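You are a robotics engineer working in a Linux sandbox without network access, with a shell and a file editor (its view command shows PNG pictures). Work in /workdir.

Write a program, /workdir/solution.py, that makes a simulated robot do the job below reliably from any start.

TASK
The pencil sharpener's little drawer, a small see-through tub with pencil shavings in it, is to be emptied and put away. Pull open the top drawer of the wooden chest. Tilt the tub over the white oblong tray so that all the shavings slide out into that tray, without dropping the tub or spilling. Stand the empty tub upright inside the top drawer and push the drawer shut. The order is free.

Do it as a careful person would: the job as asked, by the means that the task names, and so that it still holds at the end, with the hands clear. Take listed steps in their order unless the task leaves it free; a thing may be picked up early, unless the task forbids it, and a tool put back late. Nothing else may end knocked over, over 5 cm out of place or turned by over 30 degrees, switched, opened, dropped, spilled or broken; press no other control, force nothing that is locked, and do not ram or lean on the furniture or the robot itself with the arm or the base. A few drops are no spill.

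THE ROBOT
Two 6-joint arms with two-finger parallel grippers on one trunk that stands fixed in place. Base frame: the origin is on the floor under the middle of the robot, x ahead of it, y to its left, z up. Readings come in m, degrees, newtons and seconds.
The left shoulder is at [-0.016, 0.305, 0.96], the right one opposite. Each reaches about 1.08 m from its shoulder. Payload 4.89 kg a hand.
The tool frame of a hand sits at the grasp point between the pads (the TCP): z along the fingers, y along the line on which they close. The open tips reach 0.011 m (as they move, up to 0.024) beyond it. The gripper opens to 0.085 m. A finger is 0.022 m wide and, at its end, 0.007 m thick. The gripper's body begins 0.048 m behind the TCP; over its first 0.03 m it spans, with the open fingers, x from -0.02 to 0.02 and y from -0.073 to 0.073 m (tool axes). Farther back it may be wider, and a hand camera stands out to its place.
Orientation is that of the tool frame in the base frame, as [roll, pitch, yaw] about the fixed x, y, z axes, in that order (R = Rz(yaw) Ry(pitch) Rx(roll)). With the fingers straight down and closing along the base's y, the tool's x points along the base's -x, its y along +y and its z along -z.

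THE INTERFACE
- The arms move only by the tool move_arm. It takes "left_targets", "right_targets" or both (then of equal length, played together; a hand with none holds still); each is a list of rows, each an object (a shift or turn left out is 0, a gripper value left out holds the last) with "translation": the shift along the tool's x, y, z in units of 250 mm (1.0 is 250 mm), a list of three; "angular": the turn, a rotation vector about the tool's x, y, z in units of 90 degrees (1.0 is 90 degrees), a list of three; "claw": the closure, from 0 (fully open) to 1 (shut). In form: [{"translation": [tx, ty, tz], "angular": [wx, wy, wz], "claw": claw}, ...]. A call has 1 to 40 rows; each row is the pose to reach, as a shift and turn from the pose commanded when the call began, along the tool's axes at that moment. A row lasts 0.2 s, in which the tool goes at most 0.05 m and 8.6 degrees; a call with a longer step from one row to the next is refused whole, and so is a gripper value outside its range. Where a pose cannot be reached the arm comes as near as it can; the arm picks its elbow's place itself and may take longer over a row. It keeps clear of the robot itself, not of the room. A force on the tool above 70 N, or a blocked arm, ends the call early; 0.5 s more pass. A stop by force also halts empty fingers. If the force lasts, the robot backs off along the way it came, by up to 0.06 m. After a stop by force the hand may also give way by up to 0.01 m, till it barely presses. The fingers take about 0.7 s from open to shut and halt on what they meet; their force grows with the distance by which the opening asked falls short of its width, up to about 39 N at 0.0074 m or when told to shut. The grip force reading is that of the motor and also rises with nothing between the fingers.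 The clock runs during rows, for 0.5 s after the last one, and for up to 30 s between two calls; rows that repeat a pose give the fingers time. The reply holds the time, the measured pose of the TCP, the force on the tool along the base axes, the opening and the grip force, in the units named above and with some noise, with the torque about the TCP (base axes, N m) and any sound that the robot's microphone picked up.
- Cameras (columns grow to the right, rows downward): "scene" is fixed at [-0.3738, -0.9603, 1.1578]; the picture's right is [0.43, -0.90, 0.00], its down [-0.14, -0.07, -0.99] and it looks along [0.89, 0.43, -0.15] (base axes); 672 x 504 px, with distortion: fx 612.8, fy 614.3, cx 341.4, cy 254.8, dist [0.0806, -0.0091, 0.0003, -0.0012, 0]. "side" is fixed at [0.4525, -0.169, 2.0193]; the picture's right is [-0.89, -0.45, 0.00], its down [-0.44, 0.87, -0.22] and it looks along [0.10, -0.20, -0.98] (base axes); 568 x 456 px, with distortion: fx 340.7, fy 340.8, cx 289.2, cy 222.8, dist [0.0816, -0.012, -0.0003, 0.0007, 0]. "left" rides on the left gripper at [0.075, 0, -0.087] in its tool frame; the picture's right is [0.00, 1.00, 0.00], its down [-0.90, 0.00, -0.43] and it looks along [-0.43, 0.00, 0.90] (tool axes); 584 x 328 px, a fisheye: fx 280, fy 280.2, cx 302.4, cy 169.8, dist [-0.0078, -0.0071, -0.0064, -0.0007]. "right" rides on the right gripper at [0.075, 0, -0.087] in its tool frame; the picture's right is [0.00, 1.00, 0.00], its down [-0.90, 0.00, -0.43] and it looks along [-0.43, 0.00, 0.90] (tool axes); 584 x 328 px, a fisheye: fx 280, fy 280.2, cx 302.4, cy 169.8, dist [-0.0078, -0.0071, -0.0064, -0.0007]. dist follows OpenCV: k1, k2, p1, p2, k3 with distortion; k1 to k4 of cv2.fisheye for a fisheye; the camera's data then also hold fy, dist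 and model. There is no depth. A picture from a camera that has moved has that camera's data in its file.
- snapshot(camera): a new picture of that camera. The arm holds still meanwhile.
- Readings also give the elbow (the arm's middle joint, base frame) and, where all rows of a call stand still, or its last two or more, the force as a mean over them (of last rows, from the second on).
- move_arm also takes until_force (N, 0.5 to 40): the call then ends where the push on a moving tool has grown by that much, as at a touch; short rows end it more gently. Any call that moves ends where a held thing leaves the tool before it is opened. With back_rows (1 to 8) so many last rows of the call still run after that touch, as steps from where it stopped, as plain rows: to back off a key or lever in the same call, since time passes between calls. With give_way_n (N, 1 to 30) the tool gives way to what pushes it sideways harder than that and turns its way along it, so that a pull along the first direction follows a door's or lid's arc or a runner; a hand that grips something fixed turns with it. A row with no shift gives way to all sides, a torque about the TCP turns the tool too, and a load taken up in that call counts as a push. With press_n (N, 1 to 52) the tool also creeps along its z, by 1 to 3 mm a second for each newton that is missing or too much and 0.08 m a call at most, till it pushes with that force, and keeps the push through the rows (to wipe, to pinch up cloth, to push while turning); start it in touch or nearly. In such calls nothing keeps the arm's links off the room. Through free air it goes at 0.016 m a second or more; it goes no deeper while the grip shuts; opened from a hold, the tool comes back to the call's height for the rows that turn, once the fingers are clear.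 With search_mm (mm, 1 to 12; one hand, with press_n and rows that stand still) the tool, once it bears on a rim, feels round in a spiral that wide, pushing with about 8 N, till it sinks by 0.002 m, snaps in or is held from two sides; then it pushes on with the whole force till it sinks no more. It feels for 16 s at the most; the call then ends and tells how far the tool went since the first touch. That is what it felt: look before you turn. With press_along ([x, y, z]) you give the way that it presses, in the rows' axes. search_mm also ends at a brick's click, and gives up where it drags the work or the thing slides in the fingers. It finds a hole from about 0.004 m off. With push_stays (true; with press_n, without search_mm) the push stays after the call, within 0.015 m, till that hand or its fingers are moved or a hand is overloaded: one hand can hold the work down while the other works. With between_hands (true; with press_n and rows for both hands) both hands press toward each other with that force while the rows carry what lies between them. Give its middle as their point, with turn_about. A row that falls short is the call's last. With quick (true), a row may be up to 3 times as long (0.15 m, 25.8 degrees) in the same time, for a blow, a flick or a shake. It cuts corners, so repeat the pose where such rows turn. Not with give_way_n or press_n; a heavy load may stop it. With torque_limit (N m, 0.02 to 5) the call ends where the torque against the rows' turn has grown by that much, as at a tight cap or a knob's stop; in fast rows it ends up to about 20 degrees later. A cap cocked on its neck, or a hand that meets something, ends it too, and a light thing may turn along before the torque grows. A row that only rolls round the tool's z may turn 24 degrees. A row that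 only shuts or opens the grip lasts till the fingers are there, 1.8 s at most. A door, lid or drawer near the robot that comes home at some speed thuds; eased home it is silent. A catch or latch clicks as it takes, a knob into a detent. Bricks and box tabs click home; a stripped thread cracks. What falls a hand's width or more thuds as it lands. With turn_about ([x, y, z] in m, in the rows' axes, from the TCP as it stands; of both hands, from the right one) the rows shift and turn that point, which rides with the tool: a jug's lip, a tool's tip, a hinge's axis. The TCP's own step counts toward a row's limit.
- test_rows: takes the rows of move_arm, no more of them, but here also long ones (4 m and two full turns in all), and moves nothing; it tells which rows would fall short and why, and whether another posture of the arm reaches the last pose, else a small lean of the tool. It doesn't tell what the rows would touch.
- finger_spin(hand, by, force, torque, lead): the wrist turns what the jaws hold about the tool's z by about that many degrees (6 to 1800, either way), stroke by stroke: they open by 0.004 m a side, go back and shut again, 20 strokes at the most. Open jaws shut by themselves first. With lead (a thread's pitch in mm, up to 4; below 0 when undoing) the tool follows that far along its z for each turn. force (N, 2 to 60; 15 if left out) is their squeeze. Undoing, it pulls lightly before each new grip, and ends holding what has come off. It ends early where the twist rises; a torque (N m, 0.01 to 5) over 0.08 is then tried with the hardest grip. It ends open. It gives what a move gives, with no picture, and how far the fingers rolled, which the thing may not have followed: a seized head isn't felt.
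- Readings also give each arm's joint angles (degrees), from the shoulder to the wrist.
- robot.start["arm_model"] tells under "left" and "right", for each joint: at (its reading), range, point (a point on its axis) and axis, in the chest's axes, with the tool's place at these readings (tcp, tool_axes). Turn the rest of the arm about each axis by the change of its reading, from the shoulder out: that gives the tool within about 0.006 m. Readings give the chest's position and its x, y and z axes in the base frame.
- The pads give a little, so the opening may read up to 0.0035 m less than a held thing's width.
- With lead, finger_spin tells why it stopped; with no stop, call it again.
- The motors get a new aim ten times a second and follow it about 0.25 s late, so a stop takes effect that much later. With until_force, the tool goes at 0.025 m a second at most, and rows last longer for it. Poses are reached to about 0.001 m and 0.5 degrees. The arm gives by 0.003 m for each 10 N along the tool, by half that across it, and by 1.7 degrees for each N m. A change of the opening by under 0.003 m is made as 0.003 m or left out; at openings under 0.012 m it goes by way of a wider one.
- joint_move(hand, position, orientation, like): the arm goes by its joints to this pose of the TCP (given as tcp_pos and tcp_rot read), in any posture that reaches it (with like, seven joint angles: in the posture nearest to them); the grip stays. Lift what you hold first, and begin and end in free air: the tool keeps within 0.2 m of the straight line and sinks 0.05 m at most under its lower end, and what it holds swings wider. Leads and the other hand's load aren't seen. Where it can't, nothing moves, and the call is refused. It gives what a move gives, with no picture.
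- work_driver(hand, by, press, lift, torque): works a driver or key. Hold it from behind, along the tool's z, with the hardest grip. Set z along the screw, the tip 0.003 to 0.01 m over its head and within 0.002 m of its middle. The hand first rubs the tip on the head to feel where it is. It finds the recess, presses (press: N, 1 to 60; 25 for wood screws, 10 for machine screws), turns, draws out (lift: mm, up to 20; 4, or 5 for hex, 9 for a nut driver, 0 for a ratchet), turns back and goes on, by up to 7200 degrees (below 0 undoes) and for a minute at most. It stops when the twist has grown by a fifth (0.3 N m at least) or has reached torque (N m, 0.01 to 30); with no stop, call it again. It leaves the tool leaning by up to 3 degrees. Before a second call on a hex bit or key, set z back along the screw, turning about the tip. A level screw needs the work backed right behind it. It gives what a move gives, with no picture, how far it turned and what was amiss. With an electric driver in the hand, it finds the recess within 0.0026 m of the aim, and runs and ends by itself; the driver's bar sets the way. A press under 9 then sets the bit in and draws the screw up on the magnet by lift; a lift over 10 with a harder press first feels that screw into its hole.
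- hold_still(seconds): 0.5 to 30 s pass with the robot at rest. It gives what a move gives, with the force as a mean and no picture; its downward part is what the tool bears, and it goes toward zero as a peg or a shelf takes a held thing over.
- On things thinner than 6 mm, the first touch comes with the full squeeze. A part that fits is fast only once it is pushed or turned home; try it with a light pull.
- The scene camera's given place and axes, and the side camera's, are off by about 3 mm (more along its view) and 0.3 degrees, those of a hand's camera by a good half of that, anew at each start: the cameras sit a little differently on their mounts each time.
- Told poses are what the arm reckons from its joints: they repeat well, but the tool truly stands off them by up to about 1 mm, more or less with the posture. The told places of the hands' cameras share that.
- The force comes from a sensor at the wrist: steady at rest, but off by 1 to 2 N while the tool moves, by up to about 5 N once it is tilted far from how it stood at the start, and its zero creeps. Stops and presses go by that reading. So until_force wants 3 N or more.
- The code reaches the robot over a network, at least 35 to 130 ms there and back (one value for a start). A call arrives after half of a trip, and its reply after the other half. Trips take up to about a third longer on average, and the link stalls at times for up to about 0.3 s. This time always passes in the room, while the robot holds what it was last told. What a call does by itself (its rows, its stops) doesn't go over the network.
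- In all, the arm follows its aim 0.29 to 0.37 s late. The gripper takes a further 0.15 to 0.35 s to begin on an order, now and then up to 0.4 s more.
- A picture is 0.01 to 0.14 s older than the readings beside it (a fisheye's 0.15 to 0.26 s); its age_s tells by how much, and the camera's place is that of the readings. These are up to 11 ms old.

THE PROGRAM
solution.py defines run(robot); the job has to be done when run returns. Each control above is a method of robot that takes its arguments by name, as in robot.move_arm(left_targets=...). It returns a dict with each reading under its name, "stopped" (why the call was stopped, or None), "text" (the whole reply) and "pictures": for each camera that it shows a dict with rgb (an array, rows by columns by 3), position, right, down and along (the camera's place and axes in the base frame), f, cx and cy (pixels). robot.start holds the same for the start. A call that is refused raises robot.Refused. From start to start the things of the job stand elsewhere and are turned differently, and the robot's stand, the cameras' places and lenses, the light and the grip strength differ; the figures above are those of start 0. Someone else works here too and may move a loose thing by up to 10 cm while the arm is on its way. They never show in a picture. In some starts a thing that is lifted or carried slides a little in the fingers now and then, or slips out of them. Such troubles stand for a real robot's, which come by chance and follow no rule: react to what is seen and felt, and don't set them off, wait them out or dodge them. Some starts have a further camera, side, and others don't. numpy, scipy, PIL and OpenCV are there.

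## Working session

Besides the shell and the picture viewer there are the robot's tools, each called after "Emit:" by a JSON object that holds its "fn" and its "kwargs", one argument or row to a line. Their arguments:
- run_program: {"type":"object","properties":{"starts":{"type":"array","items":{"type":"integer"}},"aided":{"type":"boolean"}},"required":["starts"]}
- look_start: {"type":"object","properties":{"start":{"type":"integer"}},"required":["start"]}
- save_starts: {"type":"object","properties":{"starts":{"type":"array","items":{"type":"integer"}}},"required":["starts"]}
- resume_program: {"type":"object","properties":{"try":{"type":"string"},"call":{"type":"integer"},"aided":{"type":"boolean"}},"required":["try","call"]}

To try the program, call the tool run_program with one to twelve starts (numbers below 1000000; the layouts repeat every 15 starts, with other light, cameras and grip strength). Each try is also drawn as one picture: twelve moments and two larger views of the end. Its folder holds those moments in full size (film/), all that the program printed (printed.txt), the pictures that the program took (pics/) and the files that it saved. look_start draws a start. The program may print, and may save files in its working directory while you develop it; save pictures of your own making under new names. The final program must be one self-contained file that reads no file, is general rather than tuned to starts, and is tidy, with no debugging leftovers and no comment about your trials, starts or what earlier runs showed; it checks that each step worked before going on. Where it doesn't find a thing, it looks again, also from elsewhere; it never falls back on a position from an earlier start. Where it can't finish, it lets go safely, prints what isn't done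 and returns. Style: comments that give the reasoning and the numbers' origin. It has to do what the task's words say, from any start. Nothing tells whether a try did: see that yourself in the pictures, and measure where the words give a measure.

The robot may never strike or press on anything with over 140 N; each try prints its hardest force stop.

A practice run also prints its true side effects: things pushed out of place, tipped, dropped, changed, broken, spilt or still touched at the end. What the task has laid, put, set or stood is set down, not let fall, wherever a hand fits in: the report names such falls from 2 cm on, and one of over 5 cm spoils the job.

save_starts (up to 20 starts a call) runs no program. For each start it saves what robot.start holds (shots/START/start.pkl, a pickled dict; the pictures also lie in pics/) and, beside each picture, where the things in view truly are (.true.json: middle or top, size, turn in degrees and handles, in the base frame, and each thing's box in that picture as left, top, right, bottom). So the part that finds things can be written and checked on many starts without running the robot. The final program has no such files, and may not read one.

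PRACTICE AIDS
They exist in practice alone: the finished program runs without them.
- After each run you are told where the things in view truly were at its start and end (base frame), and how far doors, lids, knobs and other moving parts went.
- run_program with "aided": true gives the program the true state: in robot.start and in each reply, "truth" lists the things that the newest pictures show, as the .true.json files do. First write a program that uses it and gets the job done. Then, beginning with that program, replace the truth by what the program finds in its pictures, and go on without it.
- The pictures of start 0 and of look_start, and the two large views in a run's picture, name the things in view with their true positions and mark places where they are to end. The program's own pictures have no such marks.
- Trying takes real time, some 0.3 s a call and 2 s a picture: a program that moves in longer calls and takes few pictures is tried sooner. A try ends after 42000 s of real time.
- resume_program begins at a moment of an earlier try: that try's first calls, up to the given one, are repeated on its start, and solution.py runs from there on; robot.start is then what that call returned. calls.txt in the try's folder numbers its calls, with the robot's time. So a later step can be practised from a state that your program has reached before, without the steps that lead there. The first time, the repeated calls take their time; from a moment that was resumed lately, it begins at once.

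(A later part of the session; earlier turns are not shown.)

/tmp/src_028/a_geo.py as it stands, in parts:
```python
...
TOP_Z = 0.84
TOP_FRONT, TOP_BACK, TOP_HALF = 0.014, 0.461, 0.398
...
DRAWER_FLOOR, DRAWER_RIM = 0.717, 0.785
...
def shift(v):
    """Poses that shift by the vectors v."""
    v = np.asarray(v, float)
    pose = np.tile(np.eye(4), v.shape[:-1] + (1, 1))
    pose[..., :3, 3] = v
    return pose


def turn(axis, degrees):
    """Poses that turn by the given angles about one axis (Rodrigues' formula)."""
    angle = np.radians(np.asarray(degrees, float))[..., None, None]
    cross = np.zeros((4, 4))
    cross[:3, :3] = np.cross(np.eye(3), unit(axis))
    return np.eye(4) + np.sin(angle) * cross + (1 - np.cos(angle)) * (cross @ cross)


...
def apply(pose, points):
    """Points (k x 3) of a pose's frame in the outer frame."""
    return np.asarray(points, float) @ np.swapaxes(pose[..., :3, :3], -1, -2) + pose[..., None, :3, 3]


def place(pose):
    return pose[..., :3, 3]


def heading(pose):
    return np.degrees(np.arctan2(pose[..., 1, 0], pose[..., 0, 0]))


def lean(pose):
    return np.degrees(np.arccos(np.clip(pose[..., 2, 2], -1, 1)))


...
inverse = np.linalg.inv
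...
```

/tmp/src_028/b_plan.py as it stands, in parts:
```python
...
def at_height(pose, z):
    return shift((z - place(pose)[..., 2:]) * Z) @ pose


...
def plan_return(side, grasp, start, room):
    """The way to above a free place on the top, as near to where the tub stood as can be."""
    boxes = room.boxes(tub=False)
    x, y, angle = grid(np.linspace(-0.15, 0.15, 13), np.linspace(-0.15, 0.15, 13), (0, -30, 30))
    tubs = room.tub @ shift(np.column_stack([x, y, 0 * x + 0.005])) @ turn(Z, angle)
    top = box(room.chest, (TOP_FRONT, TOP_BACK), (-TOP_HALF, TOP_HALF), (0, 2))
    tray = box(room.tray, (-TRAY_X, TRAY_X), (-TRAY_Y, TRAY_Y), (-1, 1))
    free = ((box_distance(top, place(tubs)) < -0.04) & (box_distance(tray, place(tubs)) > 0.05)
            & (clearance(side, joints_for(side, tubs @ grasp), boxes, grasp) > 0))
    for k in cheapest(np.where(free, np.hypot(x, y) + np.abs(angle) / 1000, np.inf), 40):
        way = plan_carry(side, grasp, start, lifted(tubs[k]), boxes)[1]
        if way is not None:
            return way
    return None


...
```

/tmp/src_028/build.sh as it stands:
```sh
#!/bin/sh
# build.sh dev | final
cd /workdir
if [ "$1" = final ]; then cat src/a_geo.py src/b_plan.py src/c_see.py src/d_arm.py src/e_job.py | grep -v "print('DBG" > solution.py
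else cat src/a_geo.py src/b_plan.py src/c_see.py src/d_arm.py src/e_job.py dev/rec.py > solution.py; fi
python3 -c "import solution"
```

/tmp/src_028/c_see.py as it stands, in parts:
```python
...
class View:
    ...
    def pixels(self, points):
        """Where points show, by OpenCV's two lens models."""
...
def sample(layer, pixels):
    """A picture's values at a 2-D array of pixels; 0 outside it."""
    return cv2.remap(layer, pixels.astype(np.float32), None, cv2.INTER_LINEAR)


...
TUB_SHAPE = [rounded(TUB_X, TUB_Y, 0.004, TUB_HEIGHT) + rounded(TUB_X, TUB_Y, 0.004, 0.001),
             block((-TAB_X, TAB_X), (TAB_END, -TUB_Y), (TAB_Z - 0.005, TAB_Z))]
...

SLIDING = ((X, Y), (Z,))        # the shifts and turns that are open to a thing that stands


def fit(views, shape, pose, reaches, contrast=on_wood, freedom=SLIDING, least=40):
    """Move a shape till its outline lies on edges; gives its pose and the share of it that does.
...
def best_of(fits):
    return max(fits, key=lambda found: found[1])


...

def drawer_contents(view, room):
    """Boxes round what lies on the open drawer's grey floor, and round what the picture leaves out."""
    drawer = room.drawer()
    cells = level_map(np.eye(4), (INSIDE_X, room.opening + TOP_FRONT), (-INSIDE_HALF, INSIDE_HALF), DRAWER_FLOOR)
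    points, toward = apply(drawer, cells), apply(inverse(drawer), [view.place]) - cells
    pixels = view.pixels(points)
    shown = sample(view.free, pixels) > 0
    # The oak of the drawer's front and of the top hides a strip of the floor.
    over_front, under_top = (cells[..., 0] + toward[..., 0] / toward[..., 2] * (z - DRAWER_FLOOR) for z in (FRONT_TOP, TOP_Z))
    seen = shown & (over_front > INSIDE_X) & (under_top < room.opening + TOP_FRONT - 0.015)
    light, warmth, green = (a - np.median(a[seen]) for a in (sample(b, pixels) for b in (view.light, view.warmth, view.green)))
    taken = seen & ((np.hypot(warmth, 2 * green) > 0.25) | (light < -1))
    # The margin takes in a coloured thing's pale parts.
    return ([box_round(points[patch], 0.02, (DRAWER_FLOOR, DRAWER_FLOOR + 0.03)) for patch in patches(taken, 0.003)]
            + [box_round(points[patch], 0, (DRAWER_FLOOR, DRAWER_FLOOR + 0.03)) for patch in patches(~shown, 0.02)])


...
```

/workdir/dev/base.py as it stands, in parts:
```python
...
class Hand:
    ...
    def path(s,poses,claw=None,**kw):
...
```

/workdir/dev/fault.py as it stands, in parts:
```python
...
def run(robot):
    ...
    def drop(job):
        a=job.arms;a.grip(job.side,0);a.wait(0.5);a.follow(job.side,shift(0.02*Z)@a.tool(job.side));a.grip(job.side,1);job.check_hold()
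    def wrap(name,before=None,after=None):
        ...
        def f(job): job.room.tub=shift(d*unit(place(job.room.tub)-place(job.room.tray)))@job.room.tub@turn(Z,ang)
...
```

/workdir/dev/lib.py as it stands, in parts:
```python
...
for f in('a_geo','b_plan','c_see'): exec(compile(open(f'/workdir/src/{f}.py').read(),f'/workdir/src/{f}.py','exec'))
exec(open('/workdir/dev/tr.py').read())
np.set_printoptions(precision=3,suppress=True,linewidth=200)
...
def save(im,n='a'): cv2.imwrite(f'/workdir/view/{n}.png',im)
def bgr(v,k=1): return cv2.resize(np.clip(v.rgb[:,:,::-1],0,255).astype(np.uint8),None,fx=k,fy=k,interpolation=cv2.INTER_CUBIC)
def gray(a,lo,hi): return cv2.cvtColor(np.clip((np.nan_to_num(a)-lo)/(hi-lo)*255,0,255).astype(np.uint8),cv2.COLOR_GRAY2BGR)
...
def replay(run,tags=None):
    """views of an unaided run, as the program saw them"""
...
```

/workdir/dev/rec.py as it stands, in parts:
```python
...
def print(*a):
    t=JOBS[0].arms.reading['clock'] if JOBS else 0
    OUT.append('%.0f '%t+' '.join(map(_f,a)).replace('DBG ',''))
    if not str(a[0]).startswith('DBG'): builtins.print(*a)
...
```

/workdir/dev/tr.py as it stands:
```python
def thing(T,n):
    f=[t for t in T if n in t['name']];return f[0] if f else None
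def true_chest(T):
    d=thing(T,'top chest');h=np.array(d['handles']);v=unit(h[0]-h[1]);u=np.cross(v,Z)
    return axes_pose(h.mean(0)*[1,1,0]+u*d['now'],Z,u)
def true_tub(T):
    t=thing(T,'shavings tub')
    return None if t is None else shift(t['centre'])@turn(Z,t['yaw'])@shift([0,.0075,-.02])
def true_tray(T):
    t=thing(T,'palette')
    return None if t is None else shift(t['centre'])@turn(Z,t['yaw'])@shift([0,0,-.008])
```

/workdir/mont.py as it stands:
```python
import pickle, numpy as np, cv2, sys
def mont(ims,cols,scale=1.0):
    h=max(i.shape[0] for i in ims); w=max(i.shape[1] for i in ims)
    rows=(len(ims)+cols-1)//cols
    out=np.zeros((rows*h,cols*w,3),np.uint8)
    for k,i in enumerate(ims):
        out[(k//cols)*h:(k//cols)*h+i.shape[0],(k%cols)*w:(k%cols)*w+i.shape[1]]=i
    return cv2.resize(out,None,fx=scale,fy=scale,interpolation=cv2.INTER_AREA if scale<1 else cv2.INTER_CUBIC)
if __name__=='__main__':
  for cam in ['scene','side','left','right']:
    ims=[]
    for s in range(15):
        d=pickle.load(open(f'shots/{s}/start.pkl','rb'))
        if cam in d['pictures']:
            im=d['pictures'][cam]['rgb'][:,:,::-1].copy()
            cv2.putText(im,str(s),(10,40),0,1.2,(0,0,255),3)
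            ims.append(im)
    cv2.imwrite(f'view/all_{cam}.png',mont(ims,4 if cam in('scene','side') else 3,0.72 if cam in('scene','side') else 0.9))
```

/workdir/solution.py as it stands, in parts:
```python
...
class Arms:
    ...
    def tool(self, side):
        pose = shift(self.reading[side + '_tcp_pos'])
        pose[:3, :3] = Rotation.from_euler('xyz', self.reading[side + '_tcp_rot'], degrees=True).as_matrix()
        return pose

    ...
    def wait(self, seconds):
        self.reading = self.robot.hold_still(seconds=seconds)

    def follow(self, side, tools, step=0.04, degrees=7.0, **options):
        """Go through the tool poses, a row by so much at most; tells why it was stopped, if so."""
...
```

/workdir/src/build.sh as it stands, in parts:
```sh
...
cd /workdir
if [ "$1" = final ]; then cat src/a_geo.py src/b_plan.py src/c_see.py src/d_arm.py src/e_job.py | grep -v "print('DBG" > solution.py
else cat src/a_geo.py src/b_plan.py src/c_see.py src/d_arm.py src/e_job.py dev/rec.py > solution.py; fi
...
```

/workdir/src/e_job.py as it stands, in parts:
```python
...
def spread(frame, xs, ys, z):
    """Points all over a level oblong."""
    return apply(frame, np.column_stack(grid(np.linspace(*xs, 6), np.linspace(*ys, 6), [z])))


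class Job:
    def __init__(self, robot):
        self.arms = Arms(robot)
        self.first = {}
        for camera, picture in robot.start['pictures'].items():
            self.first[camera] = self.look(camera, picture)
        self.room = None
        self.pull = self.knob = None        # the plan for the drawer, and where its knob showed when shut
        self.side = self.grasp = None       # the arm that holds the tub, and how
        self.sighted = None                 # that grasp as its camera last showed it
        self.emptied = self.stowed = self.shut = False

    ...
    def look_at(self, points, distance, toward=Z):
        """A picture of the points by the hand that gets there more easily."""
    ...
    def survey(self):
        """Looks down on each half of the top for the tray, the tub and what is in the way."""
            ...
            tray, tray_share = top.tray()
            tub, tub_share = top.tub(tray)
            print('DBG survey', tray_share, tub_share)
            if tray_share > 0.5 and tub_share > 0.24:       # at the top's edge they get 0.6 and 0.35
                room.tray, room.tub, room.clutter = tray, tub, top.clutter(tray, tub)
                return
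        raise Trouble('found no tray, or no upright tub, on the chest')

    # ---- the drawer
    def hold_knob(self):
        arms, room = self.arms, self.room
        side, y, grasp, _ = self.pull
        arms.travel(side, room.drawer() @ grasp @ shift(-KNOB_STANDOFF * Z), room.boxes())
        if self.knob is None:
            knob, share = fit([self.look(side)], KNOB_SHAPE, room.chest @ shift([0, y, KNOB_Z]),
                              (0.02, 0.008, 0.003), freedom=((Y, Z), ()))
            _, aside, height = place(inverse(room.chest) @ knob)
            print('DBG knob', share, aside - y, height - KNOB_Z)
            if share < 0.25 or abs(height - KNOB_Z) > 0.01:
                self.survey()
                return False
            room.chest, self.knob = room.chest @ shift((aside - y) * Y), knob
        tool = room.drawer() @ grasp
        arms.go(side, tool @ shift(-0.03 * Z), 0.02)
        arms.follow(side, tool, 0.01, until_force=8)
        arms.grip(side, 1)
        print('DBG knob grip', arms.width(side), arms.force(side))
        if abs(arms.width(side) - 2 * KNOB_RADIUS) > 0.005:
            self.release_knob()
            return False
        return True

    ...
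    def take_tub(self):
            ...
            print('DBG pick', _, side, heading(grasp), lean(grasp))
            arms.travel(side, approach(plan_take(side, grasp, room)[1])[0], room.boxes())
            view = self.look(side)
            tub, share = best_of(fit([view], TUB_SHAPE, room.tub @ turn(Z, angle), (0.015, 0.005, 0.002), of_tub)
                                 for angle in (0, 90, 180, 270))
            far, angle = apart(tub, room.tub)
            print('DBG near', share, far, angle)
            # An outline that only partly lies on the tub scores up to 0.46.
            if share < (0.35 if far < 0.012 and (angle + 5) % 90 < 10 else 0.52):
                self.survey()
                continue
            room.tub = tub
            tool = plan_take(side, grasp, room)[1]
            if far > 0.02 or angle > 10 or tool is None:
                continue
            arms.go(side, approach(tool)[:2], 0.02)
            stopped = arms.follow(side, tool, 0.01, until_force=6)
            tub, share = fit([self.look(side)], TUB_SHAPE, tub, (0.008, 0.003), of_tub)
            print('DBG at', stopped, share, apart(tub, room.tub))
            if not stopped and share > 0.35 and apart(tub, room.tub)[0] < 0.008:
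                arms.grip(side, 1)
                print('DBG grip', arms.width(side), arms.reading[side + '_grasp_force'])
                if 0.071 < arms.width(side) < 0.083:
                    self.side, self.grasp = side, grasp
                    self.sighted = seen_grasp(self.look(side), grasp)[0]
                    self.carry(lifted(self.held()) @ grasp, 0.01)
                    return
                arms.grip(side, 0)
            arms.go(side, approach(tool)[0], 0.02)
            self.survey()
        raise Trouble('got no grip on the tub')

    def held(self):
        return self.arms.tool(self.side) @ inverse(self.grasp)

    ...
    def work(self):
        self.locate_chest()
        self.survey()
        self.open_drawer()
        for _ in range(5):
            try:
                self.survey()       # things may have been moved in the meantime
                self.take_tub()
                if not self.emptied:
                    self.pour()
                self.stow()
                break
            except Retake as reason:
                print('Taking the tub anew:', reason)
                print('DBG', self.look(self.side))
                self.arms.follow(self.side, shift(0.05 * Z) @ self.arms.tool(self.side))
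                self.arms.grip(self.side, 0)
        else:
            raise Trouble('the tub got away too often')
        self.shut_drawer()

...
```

View /workdir/view/a.png

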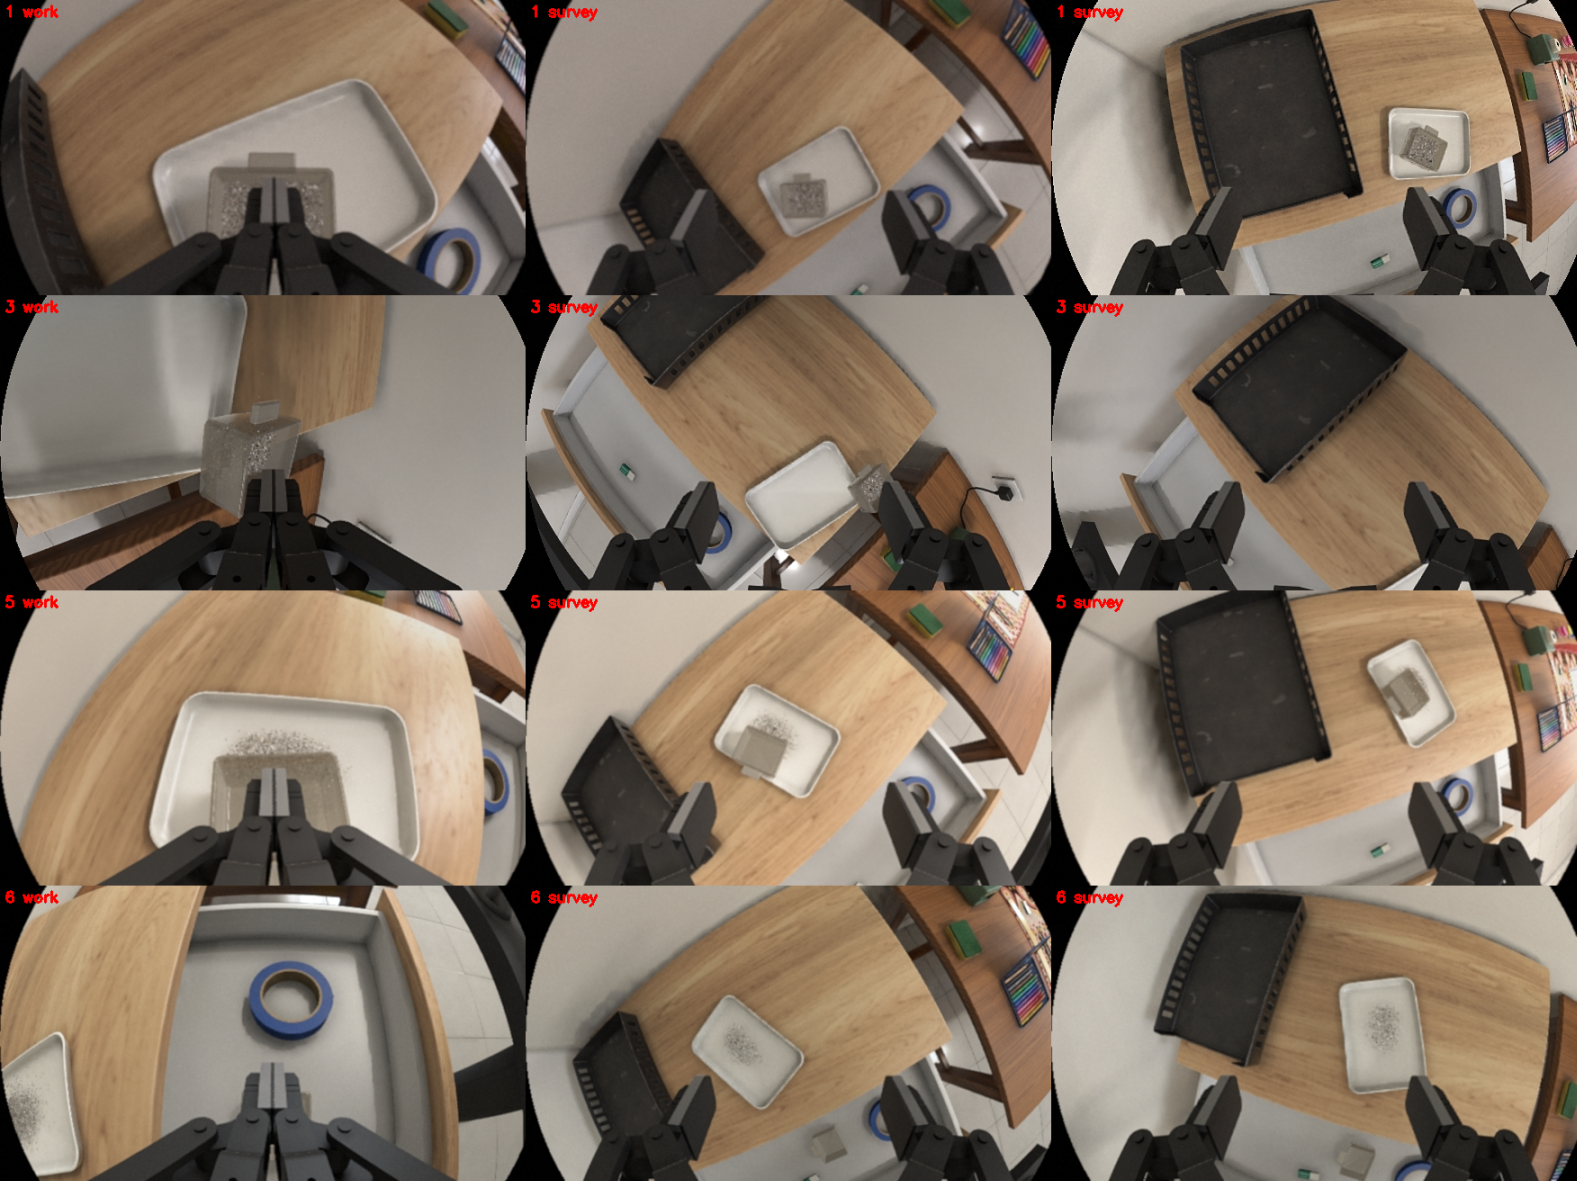

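```bash
cd /workdir; python3 - <<'E'
def sub(p,a,b):
    s=open(p).read();assert s.count(a)==1,(a,s.count(a));open(p,'w').write(s.replace(a,b))
C,J,B='src/c_see.py','src/e_job.py','src/b_plan.py'
sub(C,'''that are open to a thing that stands
''','''that are open to a thing that stands
LEANING = ((Z,), (X, Y))        # and the other ones
''')
sub(C,'''def drawer_contents(view, room):''','''def fallen_tub(views, spot):
    """The tub within 0.07 m of a spot on some floor, where it may lean on the tray's rim."""
    offsets = (-0.045, 0, 0.045)
    rough = [fit(views, TUB_SHAPE, shift(spot + (x, y, 0.005)) @ turn(Z, angle), (0.025, 0.012), of_tub)
             for x, y, angle in itertools.product(offsets, offsets, range(0, 360, 30))]
    found = []
    for tub, share in sorted(rough, key=lambda f: -f[1])[:10]:
        for reach, freedom in itertools.product((0.01, 0.007, 0.004, 0.003), (LEANING, SLIDING)):
            tub, share = fit(views, TUB_SHAPE, tub, (reach,), of_tub, freedom)
        found.append((tub, share))
    return best_of(found)


def drawer_contents(view, room):''')
sub(J,'''        self.emptied = self.stowed''','''        self.lost = None                    # where the tub slipped out of the jaws, till it is held again
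        self.emptied = self.stowed''')
sub(J,'''    # ---- the drawer
''','''    def find_tub(self):
        """A tub that slipped is first looked for under where that was, from three sides."""
        room = self.room
        if self.lost is not None:
            over_top = apply(inverse(room.chest), [self.lost])[0, 0] > TOP_FRONT
            for floor in (TOP_Z, DRAWER_FLOOR) if over_top else (DRAWER_FLOOR, TOP_Z):
                room.tub = at_height(shift(self.lost), floor)
                area = spread(room.tub, (-0.08, 0.08), (-0.08, 0.08), 0.02)
                views = [self.look_at(area, 0.3, room.chest[:3, :3] @ toward)
                         for toward in ((0, -0.7, 1), (-0.4, 0, 1), (0, 0.7, 1))]
                tub, share = fallen_tub(views, place(room.tub))
                print('DBG fallen', share, place(tub), heading(tub), lean(tub))
                if share > 0.45 and lean(tub) < 25:     # on the rim it leans by up to 20 degrees
                    room.tub = tub
                    return
        self.survey()

    # ---- the drawer
''')
sub(J,'''else 0.52):
                self.survey()''','''else 0.52):
                self.find_tub()''')
sub(J,'''0.02)
            self.survey()''','''0.02)
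            self.find_tub()''')
sub(J,'''self.side, self.grasp = side, grasp
''','''self.side, self.grasp, self.lost = side, grasp, None
''')
sub(J,'''            self.grasp = None
            raise Retake''','''            self.lost, self.grasp = place(self.held()), None
            raise Retake''')
sub(J,'''                self.survey()       # things''','''                self.find_tub()     # things''')
sub(B,'0 * x + 0.005]','0 * x + 0.008]')
sub(B,'boxes, grasp) > 0))','boxes, grasp) > 0.006))')
E
cat > dev/t_fall.py <<'E'
import sys;sys.path.insert(0,'/workdir/dev')
from lib import *
ims=[]
for s,spot in ((1,(0.861,0.026,.84)),(3,(0.981,-0.271,.84)),(5,(0.956,0.057,.84)),(6,(0.613,0.047,.717))):
    L=list(replay(f'030_start{s}'))
    k=[i for i,l in enumerate(L) if l[0]=='work'][0]
    V=[v for t,c,v,r in L[k:] if t=='survey'][-8:]
    V=[v for v in V if sample(v.free,v.pixels(np.array([[spot]])))[0,0]][:4]
    t0=time.time();tub,sh=fallen_tub(V,np.array(spot)+(.03,.02,0))
    print(s,len(V),sh,apply(tub,[(0,-.0075,.02)]),heading(tub),lean(tub),time.time()-t0)
E
python3 dev/t_fall.py
```

```text
1 4 0.45242313187274064 [[0.849 0.07  0.855]] 160.42393029365854 20.633898000884265 6.594449996948242
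3 4 0.6159338425817696 [[ 0.983 -0.276  0.868]] 162.90457910175496 17.22157655208188 5.725945472717285
5 4 0.5342119884943743 [[0.958 0.058 0.87 ]] -158.9815824045517 6.862551289213708 6.364897012710571
6 4 0.39513567722843806 [[0.613 0.048 0.735]] 178.3231269551188 8.384426470987556 5.386778116226196
```

```bash
cd /workdir; cat > /tmp/w.py <<'E'
import sys;sys.path.insert(0,'/workdir/dev')
from lib import *
ims=[]
for s,spot in ((1,(0.861,0.026,.86)),(3,(0.981,-0.271,.86)),(5,(0.956,0.057,.86)),(6,(0.613,0.047,.737))):
    L=list(replay(f'030_start{s}'))
    k=[i for i,l in enumerate(L) if l[0]=='work'][0]
    V=[v for t,c,v,r in L[k:] if t=='survey'][-8:]
    V=[v for v in V if sample(v.free,v.pixels(np.array([[spot]])))[0,0]][:2]
    for v in V:
        c=tuple(v.pixels(np.array(spot)).tolist())
        for im in (bgr(v),gray(v.warmth,-.1,.5),gray(v.light,4,5.5)):
            ims.append(cv2.resize(cv2.getRectSubPix(im,(120,120),c),None,fx=2,fy=2))
        w=cv2.getRectSubPix(v.warmth,(30,30),c);l=cv2.getRectSubPix(v.light,(30,30),c)
        print(s,np.percentile(w,[10,50,90]),np.median(l))
save(mont(ims,6,1))
E
python3 /tmp/w.py
```

```text
1 [0.031 0.053 0.069] 4.6768255
1 [0.044 0.069 0.11 ] 4.820687
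3 [0.042 0.073 0.149] 4.5218797
3 [0.041 0.139 0.316] 4.666808
5 [0.068 0.08  0.088] 4.9665833
5 [0.058 0.087 0.175] 4.929939
6 [0.042 0.06  0.091] 4.7084303
6 [0.049 0.063 0.086] 4.737211
```

View /workdir/view/a.png

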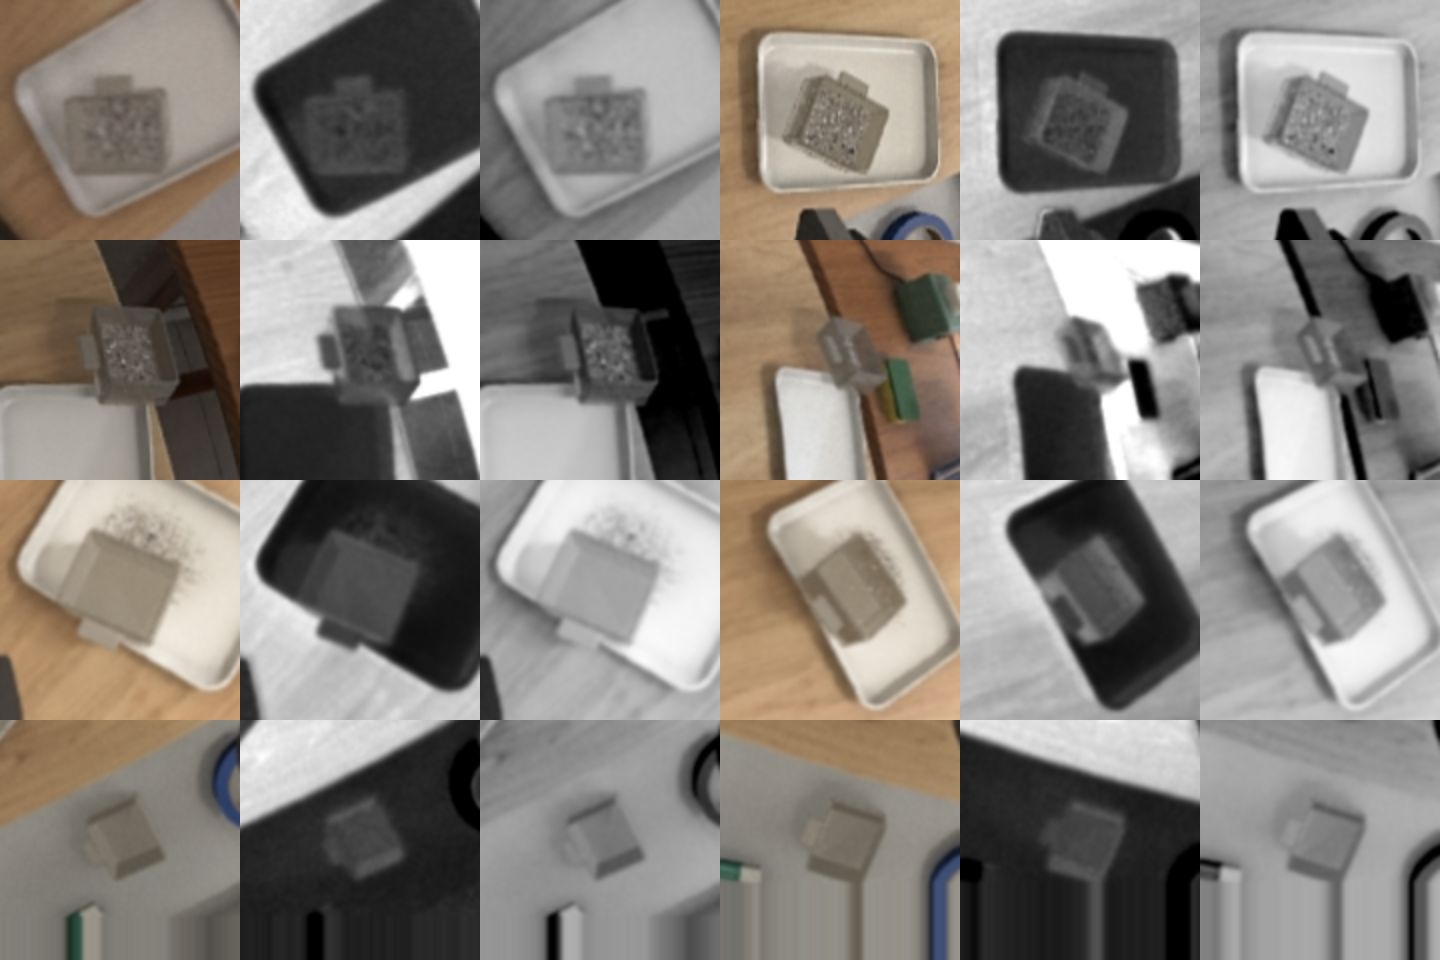

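```bash
cd /workdir; cat > dev/t_fall.py <<'E'
import sys;sys.path.insert(0,'/workdir/dev')
from lib import *
CS={'any':on_anything,'w5':lambda v,s:np.abs(s(v.warmth))/0.05,
 'mix':lambda v,s:np.maximum(s(v.warmth)/0.15,np.maximum(s(v.light)/4-s(v.warmth),0)/0.06)}
def ft(views,spot,c):
    o=(-.045,0,.045)
    rough=[fit(views,TUB_SHAPE,shift(spot+(x,y,.005))@turn(Z,a),(.025,.012),c) for x,y,a in itertools.product(o,o,range(0,360,30))]
    found=[]
    for tub,share in sorted(rough,key=lambda f:-f[1])[:14]:
        for reach,fr in itertools.product((.01,.007,.004,.003),(LEANING,SLIDING)): tub,share=fit(views,TUB_SHAPE,tub,(reach,),c,fr)
        found.append((tub,share))
    return found
for s,spot,yaw in ((1,(0.861,0.026,.84),51),(3,(0.981,-0.271,.84),167),(5,(0.956,0.057,.84),-157),(6,(0.613,0.047,.717),178)):
    L=list(replay(f'030_start{s}'))
    k=[i for i,l in enumerate(L) if l[0]=='work'][0]
    V=[v for t,c,v,r in L[k:] if t=='survey'][-8:]
    V=[v for v in V if sample(v.free,v.pixels(np.array([[spot]])))[0,0]][:4]
    for n,c in CS.items():
        F=ft(V,np.array(spot)+(.03,.02,0),c)
        ok=[np.linalg.norm(apply(t,[(0,-.0075,.02)])[0,:2]-spot[:2])<.01 and abs((heading(t)-yaw+180)%360-180)<10 for t,_ in F]
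        T=best_of([f for f,o in zip(F,ok) if o]+[(np.eye(4),0)])
        print(s,n,'true %.2f lean %.0f rank %s false %.2f'%(T[1],lean(T[0]),ok.index(True) if any(ok) else None,max(f[1] for f,o in zip(F,ok) if not o)))
E
python3 dev/t_fall.py
```

```text
1 any true 0.90 lean 2 rank 0 false 0.79
1 w5 true 0.66 lean 1 rank 0 false 0.55
1 mix true 0.86 lean 1 rank 0 false 0.71
3 any true 0.91 lean 16 rank 0 false 0.88
3 w5 true 0.79 lean 16 rank 6 false 0.77
3 mix true 0.63 lean 15 rank 6 false 0.63
5 any true 0.89 lean 7 rank 0 false 0.83
5 w5 true 0.75 lean 3 rank 0 false 0.67
5 mix true 0.81 lean 2 rank 0 false 0.75
6 any true 0.75 lean 10 rank 0 false 0.66
6 w5 true 0.66 lean 8 rank 0 false 0.54
6 mix true 0.72 lean 9 rank 0 false 0.64
```

```bash
cd /workdir; python3 - <<'E'
def sub(p,a,b):
    s=open(p).read();assert s.count(a)==1,(a,s.count(a));open(p,'w').write(s.replace(a,b))
C,J,B='src/c_see.py','src/e_job.py','src/b_plan.py'
sub(C,'(0.025, 0.012), of_tub)','(0.025, 0.012), on_anything)')
sub(C,'(reach,), of_tub, freedom)','(reach,), on_anything, freedom)')
sub(J,'share > 0.45 and lean','share > 0.65 and lean')
sub('dev/fault.py','a.wait(0.5);a.follow(job.side,shift(0.02*Z)@a.tool(job.side));','')
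E
cat > dev/mkfault.sh <<'E'
#!/bin/sh
cd /workdir; src/build.sh dev; cat dev/fault.py >> solution.py; echo "FAULTS=$1" >> solution.py; python3 -c "import solution"
E
chmod +x dev/mkfault.sh; dev/mkfault.sh "{0:'drop_tray',1:'drop_tray',2:'drop_empty',3:'drop_60',5:'drop_empty',6:'drop_drawer',7:'drop_lift',8:'quit_60',9:'drop_drawer',10:'drop_60',11:'drop_tray',12:'drop_half'}"
```

```text
(no output)
```

Emit:
{"fn": "run_program", "kwargs": {
  "starts": [15,16,17,18,20,21,22,23,24,25,26,27],
  "aided": true
}}

```text
start 15: the program ran to its end; ended at 158 s after 63 calls; force stops 0; side effects: none; picture: runs/031_start15/film.png
truly, at the start (base frame, m): top chest drawer middle [0.724, -0.582, 0.734], slid to 0.0 (shut 0.0, open 0.343); shavings tub middle [0.523, -0.851, 0.86], turned 163.0 degrees; palette tray middle [0.815, -0.707, 0.848], turned -67.0 degrees
truly, at the end (base frame, m): top chest drawer middle [0.724, -0.582, 0.734], slid to 0.0 (shut 0.0, open 0.343); shavings tub middle [0.819, -0.478, 0.737], turned -30.0 degrees; palette tray middle [0.815, -0.707, 0.848], turned -67.0 degrees
truly, parts that move: top chest drawer slides from 0 (shut) to 343 (open) mm: 0 at the start, 0 to 235.7 on the way, 0 at the end; second chest drawer slides from 0 (shut) to 343 (open) mm: 0 at the start, 0 to 0 on the way, 0 at the end; third chest drawer slides from 0 (shut) to 343 (open) mm: -0 at the start, -0 to -0 on the way, -0 at the end; pencil tin lid turns from 0 (shut) to 104 (open) degrees: 104 at the start, 104 to 104 on the way, 104 at the end
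FAULT drop_tray
The tub is emptied and stands in the shut drawer.

start 16: the program ran to its end; ended at 173 s after 68 calls; force stops 0; side effects: none; picture: runs/031_start16/film.png
truly, at the start (base frame, m): top chest drawer middle [0.923, 0.1, 0.734], slid to 0.0 (shut 0.0, open 0.343); shavings tub middle [0.849, -0.213, 0.86], turned 56.0 degrees; palette tray middle [0.86, 0.0, 0.848], turned 76.0 degrees
truly, at the end (base frame, m): top chest drawer middle [0.923, 0.1, 0.734], slid to 0.0 (shut 0.0, open 0.343); shavings tub middle [1.002, 0.065, 0.737], turned 60.0 degrees; palette tray middle [0.86, 0.0, 0.848], turned 76.0 degrees
truly, parts that move: top chest drawer slides from 0 (shut) to 343 (open) mm: 0 at the start, 0 to 296.6 on the way, 0 at the end; second chest drawer slides from 0 (shut) to 343 (open) mm: 0 at the start, 0 to 0 on the way, 0 at the end; third chest drawer slides from 0 (shut) to 343 (open) mm: -0 at the start, -0 to -0 on the way, -0 at the end
FAULT drop_tray
The tub is emptied and stands in the shut drawer.

start 17: the program ran to its end; ended at 129 s after 55 calls; force stops 0; side effects: palette tipped; spilled 8 ml or g; palette was pushed out of place; shavings tub is still touched; palette was dropped, not set down; something was spilt; picture: runs/031_start17/film.png
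truly, at the start (base frame, m): top chest drawer middle [0.923, 0.15, 0.734], slid to 0.0 (shut 0.0, open 0.343); shavings tub middle [1.051, -0.149, 0.86], turned 28.0 degrees; palette tray middle [0.882, 0.118, 0.848], turned 110.0 degrees
truly, at the end (base frame, m): top chest drawer middle [0.626, 0.15, 0.734], slid to 0.2976 (shut 0.0, open 0.343); shavings tub middle [1.066, -0.136, 0.875], turned 68.0 degrees; palette tray middle [0.654, 0.103, 0.725], turned -109.0 degrees; top chest drawer inside top [0.683, 0.15, 0.717], turned -90.0 degrees; sponge middle [0.93, -0.46, 0.766]; electric pencil sharpener plug middle [1.22, -0.53, 0.9], turned -90.0 degrees; electric pencil sharpener cord middle [1.172, -0.552, 0.781]; second chest drawer middle [0.922, 0.15, 0.596], slid to 0.0 (shut 0.0, open 0.343)
truly, parts that move: top chest drawer slides from 0 (shut) to 343 (open) mm: 0 at the start, 0 to 297.6 on the way, 297.6 at the end; second chest drawer slides from 0 (shut) to 343 (open) mm: 0 at the start, 0 to 0 on the way, 0 at the end; third chest drawer slides from 0 (shut) to 343 (open) mm: -0 at the start, -0 to -0 on the way, -0 at the end
FAULT drop_empty
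Stopped: found no place to put the tub back
Stopped: found no place to put the tub back
Not done: standing it upright in the top drawer; pushing the drawer shut

start 18: the program ran to its end; ended at 218 s after 84 calls; force stops 0; side effects: none; picture: runs/031_start18/film.png
truly, at the start (base frame, m): top chest drawer middle [0.923, 0.1, 0.734], slid to 0.0 (shut 0.0, open 0.343); shavings tub middle [1.048, -0.094, 0.86], turned 104.0 degrees; palette tray middle [0.872, -0.201, 0.848], turned -13.0 degrees
truly, at the end (base frame, m): top chest drawer middle [0.923, 0.1, 0.734], slid to 0.0 (shut 0.0, open 0.343); shavings tub middle [1.0, 0.197, 0.737], turned 150.0 degrees; palette tray middle [0.872, -0.201, 0.848], turned -13.0 degrees
truly, parts that move: top chest drawer slides from 0 (shut) to 343 (open) mm: 0 at the start, 0 to 299.1 on the way, 0 at the end; second chest drawer slides from 0 (shut) to 343 (open) mm: 0 at the start, 0 to 0 on the way, 0 at the end; third chest drawer slides from 0 (shut) to 343 (open) mm: -0 at the start, -0 to -0 on the way, -0 at the end; pencil tin lid turns from 0 (shut) to 104 (open) degrees: 104 at the start, 104 to 104 on the way, 104 at the end
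FAULT drop_60
Taking the tub anew: it slipped out of the jaws
The tub is emptied and stands in the shut drawer.

start 20: the program ran to its end; ended at 176 s after 71 calls; force stops 1, the hardest at 130 N; side effects: shavings tub tipped; spilled 9 ml or g; palette was pushed out of place; shavings tub is still touched; palette was dropped, not set down; something was spilt; picture: runs/031_start20/film.png
truly, at the start (base frame, m): top chest drawer middle [0.923, 0.1, 0.734], slid to 0.0 (shut 0.0, open 0.343); shavings tub middle [0.82, -0.24, 0.86], turned -156.0 degrees; palette tray middle [0.96, 0.015, 0.848], turned 15.0 degrees
truly, at the end (base frame, m): top chest drawer middle [0.636, 0.1, 0.734], slid to 0.2876 (shut 0.0, open 0.343); shavings tub middle [0.822, -0.241, 0.921], turned -155.0 degrees; palette tray middle [0.687, -0.13, 0.75], turned -27.0 degrees; top chest drawer inside top [0.693, 0.1, 0.717], turned -90.0 degrees; masking tape middle [0.654, -0.122, 0.729], turned -90.0 degrees; sponge middle [0.93, -0.51, 0.766]; pencil tin lid middle [0.81, -0.665, 0.839], turned to 104.0 degrees (shut 0.0, open 104.0); colouring pencil middle [0.777, -0.65, 0.758], turned 179.0 degrees; colouring pencil middle [0.744, -0.651, 0.758], turned 179.0 degrees; colouring pencil middle [0.755, -0.653, 0.758], turned 174.0 degrees
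truly, parts that move: top chest drawer slides from 0 (shut) to 343 (open) mm: 0 at the start, 0 to 287.8 on the way, 287.6 at the end; second chest drawer slides from 0 (shut) to 343 (open) mm: 0 at the start, 0 to 0 on the way, 0 at the end; third chest drawer slides from 0 (shut) to 343 (open) mm: -0 at the start, -0 to -0 on the way, -0 at the end; pencil tin lid turns from 0 (shut) to 104 (open) degrees: 104 at the start, 104 to 104 on the way, 104 at the end
FAULT drop_empty
Stopped: found no place to put the tub back
Stopped: found no place to put the tub back
Not done: standing it upright in the top drawer; pushing the drawer shut

start 21: the program ran to its end; ended at 208 s after 81 calls; force stops 0; side effects: none; picture: runs/031_start21/film.png
truly, at the start (base frame, m): top chest drawer middle [0.873, 0.1, 0.734], slid to 0.0 (shut 0.0, open 0.343); shavings tub middle [0.894, -0.104, 0.86], turned -121.0 degrees; palette tray middle [0.893, 0.075, 0.848], turned -158.0 degrees
truly, at the end (base frame, m): top chest drawer middle [0.873, 0.1, 0.734], slid to 0.0 (shut 0.0, open 0.343); shavings tub middle [0.909, 0.255, 0.737], turned -164.0 degrees; palette tray middle [0.893, 0.075, 0.848], turned -158.0 degrees
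truly, parts that move: top chest drawer slides from 0 (shut) to 343 (open) mm: 0 at the start, 0 to 299.9 on the way, 0 at the end; second chest drawer slides from 0 (shut) to 343 (open) mm: 0 at the start, 0 to 0 on the way, 0 at the end; third chest drawer slides from 0 (shut) to 343 (open) mm: -0 at the start, -0 to -0 on the way, -0 at the end
FAULT drop_drawer
Taking the tub anew: it slipped out of the jaws
The tub is emptied and stands in the shut drawer.

start 22: the program ran to its end; ended at 182 s after 75 calls; force stops 0; side effects: none; picture: runs/031_start22/film.png
truly, at the start (base frame, m): top chest drawer middle [0.823, 0.1, 0.734], slid to 0.0 (shut 0.0, open 0.343); shavings tub middle [1.029, -0.252, 0.86], turned 13.0 degrees; palette tray middle [0.9, 0.043, 0.848], turned 50.0 degrees
truly, at the end (base frame, m): top chest drawer middle [0.823, 0.1, 0.734], slid to 0.0 (shut 0.0, open 0.343); shavings tub middle [0.798, 0.348, 0.737], turned 104.0 degrees; palette tray middle [0.9, 0.043, 0.848], turned 50.0 degrees
truly, parts that move: top chest drawer slides from 0 (shut) to 343 (open) mm: 0 at the start, 0 to 299.9 on the way, 0 at the end; second chest drawer slides from 0 (shut) to 343 (open) mm: 0 at the start, 0 to 0 on the way, 0 at the end; third chest drawer slides from 0 (shut) to 343 (open) mm: -0 at the start, -0 to -0 on the way, -0 at the end; pencil tin lid turns from 0 (shut) to 104 (open) degrees: 104 at the start, 104 to 104 on the way, 104 at the end
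FAULT drop_lift
Taking the tub anew: it slipped out of the jaws
The tub is emptied and stands in the shut drawer.

start 23: the program ran to its end; ended at 100 s after 44 calls; force stops 0; side effects: none; picture: runs/031_start23/film.png
truly, at the start (base frame, m): top chest drawer middle [0.923, 0.15, 0.734], slid to 0.0 (shut 0.0, open 0.343); shavings tub middle [0.796, -0.074, 0.86], turned 179.0 degrees; palette tray middle [0.932, -0.048, 0.848], turned -85.0 degrees
truly, at the end (base frame, m): top chest drawer middle [0.626, 0.15, 0.734], slid to 0.2971 (shut 0.0, open 0.343); shavings tub middle [0.821, -0.173, 0.86], turned 179.0 degrees; palette tray middle [0.932, -0.048, 0.848], turned -85.0 degrees; top chest drawer inside top [0.684, 0.15, 0.717], turned -90.0 degrees
truly, parts that move: top chest drawer slides from 0 (shut) to 343 (open) mm: 0 at the start, 0 to 297.1 on the way, 297.1 at the end; second chest drawer slides from 0 (shut) to 343 (open) mm: 0 at the start, 0 to 0 on the way, 0 at the end; third chest drawer slides from 0 (shut) to 343 (open) mm: -0 at the start, -0 to -0 on the way, -0 at the end; pencil tin lid turns from 0 (shut) to 104 (open) degrees: 104 at the start, 104 to 104 on the way, 104 at the end
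FAULT quit_60
Stopped: test
Not done: emptying the tub into the tray; standing it upright in the top drawer; pushing the drawer shut

start 24: the program ran to its end; ended at 199 s after 79 calls; force stops 0; side effects: none; picture: runs/031_start24/film.png
truly, at the start (base frame, m): top chest drawer middle [0.724, -0.582, 0.734], slid to 0.0 (shut 0.0, open 0.343); shavings tub middle [0.572, -0.791, 0.86], turned -34.0 degrees; palette tray middle [0.815, -0.718, 0.848], turned -1.0 degrees
truly, at the end (base frame, m): top chest drawer middle [0.724, -0.582, 0.734], slid to 0.0 (shut 0.0, open 0.343); shavings tub middle [0.678, -0.674, 0.737], turned 0.0 degrees; palette tray middle [0.815, -0.718, 0.848], turned -1.0 degrees
truly, parts that move: top chest drawer slides from 0 (shut) to 343 (open) mm: 0 at the start, 0 to 239.9 on the way, 0 at the end; second chest drawer slides from 0 (shut) to 343 (open) mm: 0 at the start, 0 to 0 on the way, 0 at the end; third chest drawer slides from 0 (shut) to 343 (open) mm: -0 at the start, -0 to -0 on the way, -0 at the end
FAULT drop_drawer
Taking the tub anew: it slipped out of the jaws
The tub is emptied and stands in the shut drawer.

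start 25: the program ran to its end; ended at 210 s after 83 calls; force stops 0; side effects: none; picture: runs/031_start25/film.png
truly, at the start (base frame, m): top chest drawer middle [0.923, 0.15, 0.734], slid to 0.0 (shut 0.0, open 0.343); shavings tub middle [1.015, -0.133, 0.86], turned 18.0 degrees; palette tray middle [0.924, 0.064, 0.848], turned -171.0 degrees
truly, at the end (base frame, m): top chest drawer middle [0.923, 0.15, 0.734], slid to 0.0 (shut 0.0, open 0.343); shavings tub middle [1.009, 0.155, 0.737], turned 150.0 degrees; palette tray middle [0.924, 0.064, 0.848], turned -170.0 degrees
truly, parts that move: top chest drawer slides from 0 (shut) to 343 (open) mm: 0 at the start, 0 to 299.3 on the way, 0 at the end; second chest drawer slides from 0 (shut) to 343 (open) mm: 0 at the start, 0 to 0 on the way, 0 at the end; third chest drawer slides from 0 (shut) to 343 (open) mm: -0 at the start, -0 to -0 on the way, -0 at the end
FAULT drop_60
Taking the tub anew: it slipped out of the jaws
The tub is emptied and stands in the shut drawer.

start 26: the program ran to its end; ended at 163 s after 66 calls; force stops 0; side effects: none; picture: runs/031_start26/film.png
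truly, at the start (base frame, m): top chest drawer middle [0.973, 0.1, 0.734], slid to 0.0 (shut 0.0, open 0.343); shavings tub middle [0.9, -0.249, 0.86], turned 130.0 degrees; palette tray middle [0.958, 0.036, 0.848], turned 55.0 degrees
truly, at the end (base frame, m): top chest drawer middle [0.973, 0.1, 0.734], slid to -0.0 (shut 0.0, open 0.343); shavings tub middle [0.961, 0.319, 0.737], turned -165.0 degrees; palette tray middle [0.958, 0.036, 0.848], turned 55.0 degrees
truly, parts that move: top chest drawer slides from 0 (shut) to 343 (open) mm: 0 at the start, 0 to 295.2 on the way, -0 at the end; second chest drawer slides from 0 (shut) to 343 (open) mm: 0 at the start, 0 to 0 on the way, 0 at the end; third chest drawer slides from 0 (shut) to 343 (open) mm: -0 at the start, -0 to -0 on the way, -0 at the end; pencil tin lid turns from 0 (shut) to 104 (open) degrees: 104 at the start, 104 to 104 on the way, 104 at the end
FAULT drop_tray
The tub is emptied and stands in the shut drawer.

start 27: the program ran to its end; ended at 167 s after 65 calls; force stops 0; side effects: none; picture: runs/031_start27/film.png
truly, at the start (base frame, m): top chest drawer middle [0.823, 0.1, 0.734], slid to 0.0 (shut 0.0, open 0.343); shavings tub middle [0.79, -0.069, 0.86], turned 61.0 degrees; palette tray middle [0.972, -0.147, 0.848], turned 104.0 degrees; paper tray middle [0.89, 0.319, 0.872], turned -90.0 degrees
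truly, at the end (base frame, m): top chest drawer middle [0.823, 0.1, 0.734], slid to 0.0 (shut 0.0, open 0.343); shavings tub middle [0.894, 0.064, 0.737], turned 77.0 degrees; palette tray middle [1.017, -0.168, 0.848], turned 86.0 degrees
truly, parts that move: top chest drawer slides from 0 (shut) to 343 (open) mm: 0 at the start, 0 to 295.1 on the way, 0 at the end; second chest drawer slides from 0 (shut) to 343 (open) mm: 0 at the start, 0 to 0 on the way, 0 at the end; third chest drawer slides from 0 (shut) to 343 (open) mm: -0 at the start, -0 to -0 on the way, -0 at the end
FAULT drop_half
The tub is emptied and stands in the shut drawer.
```

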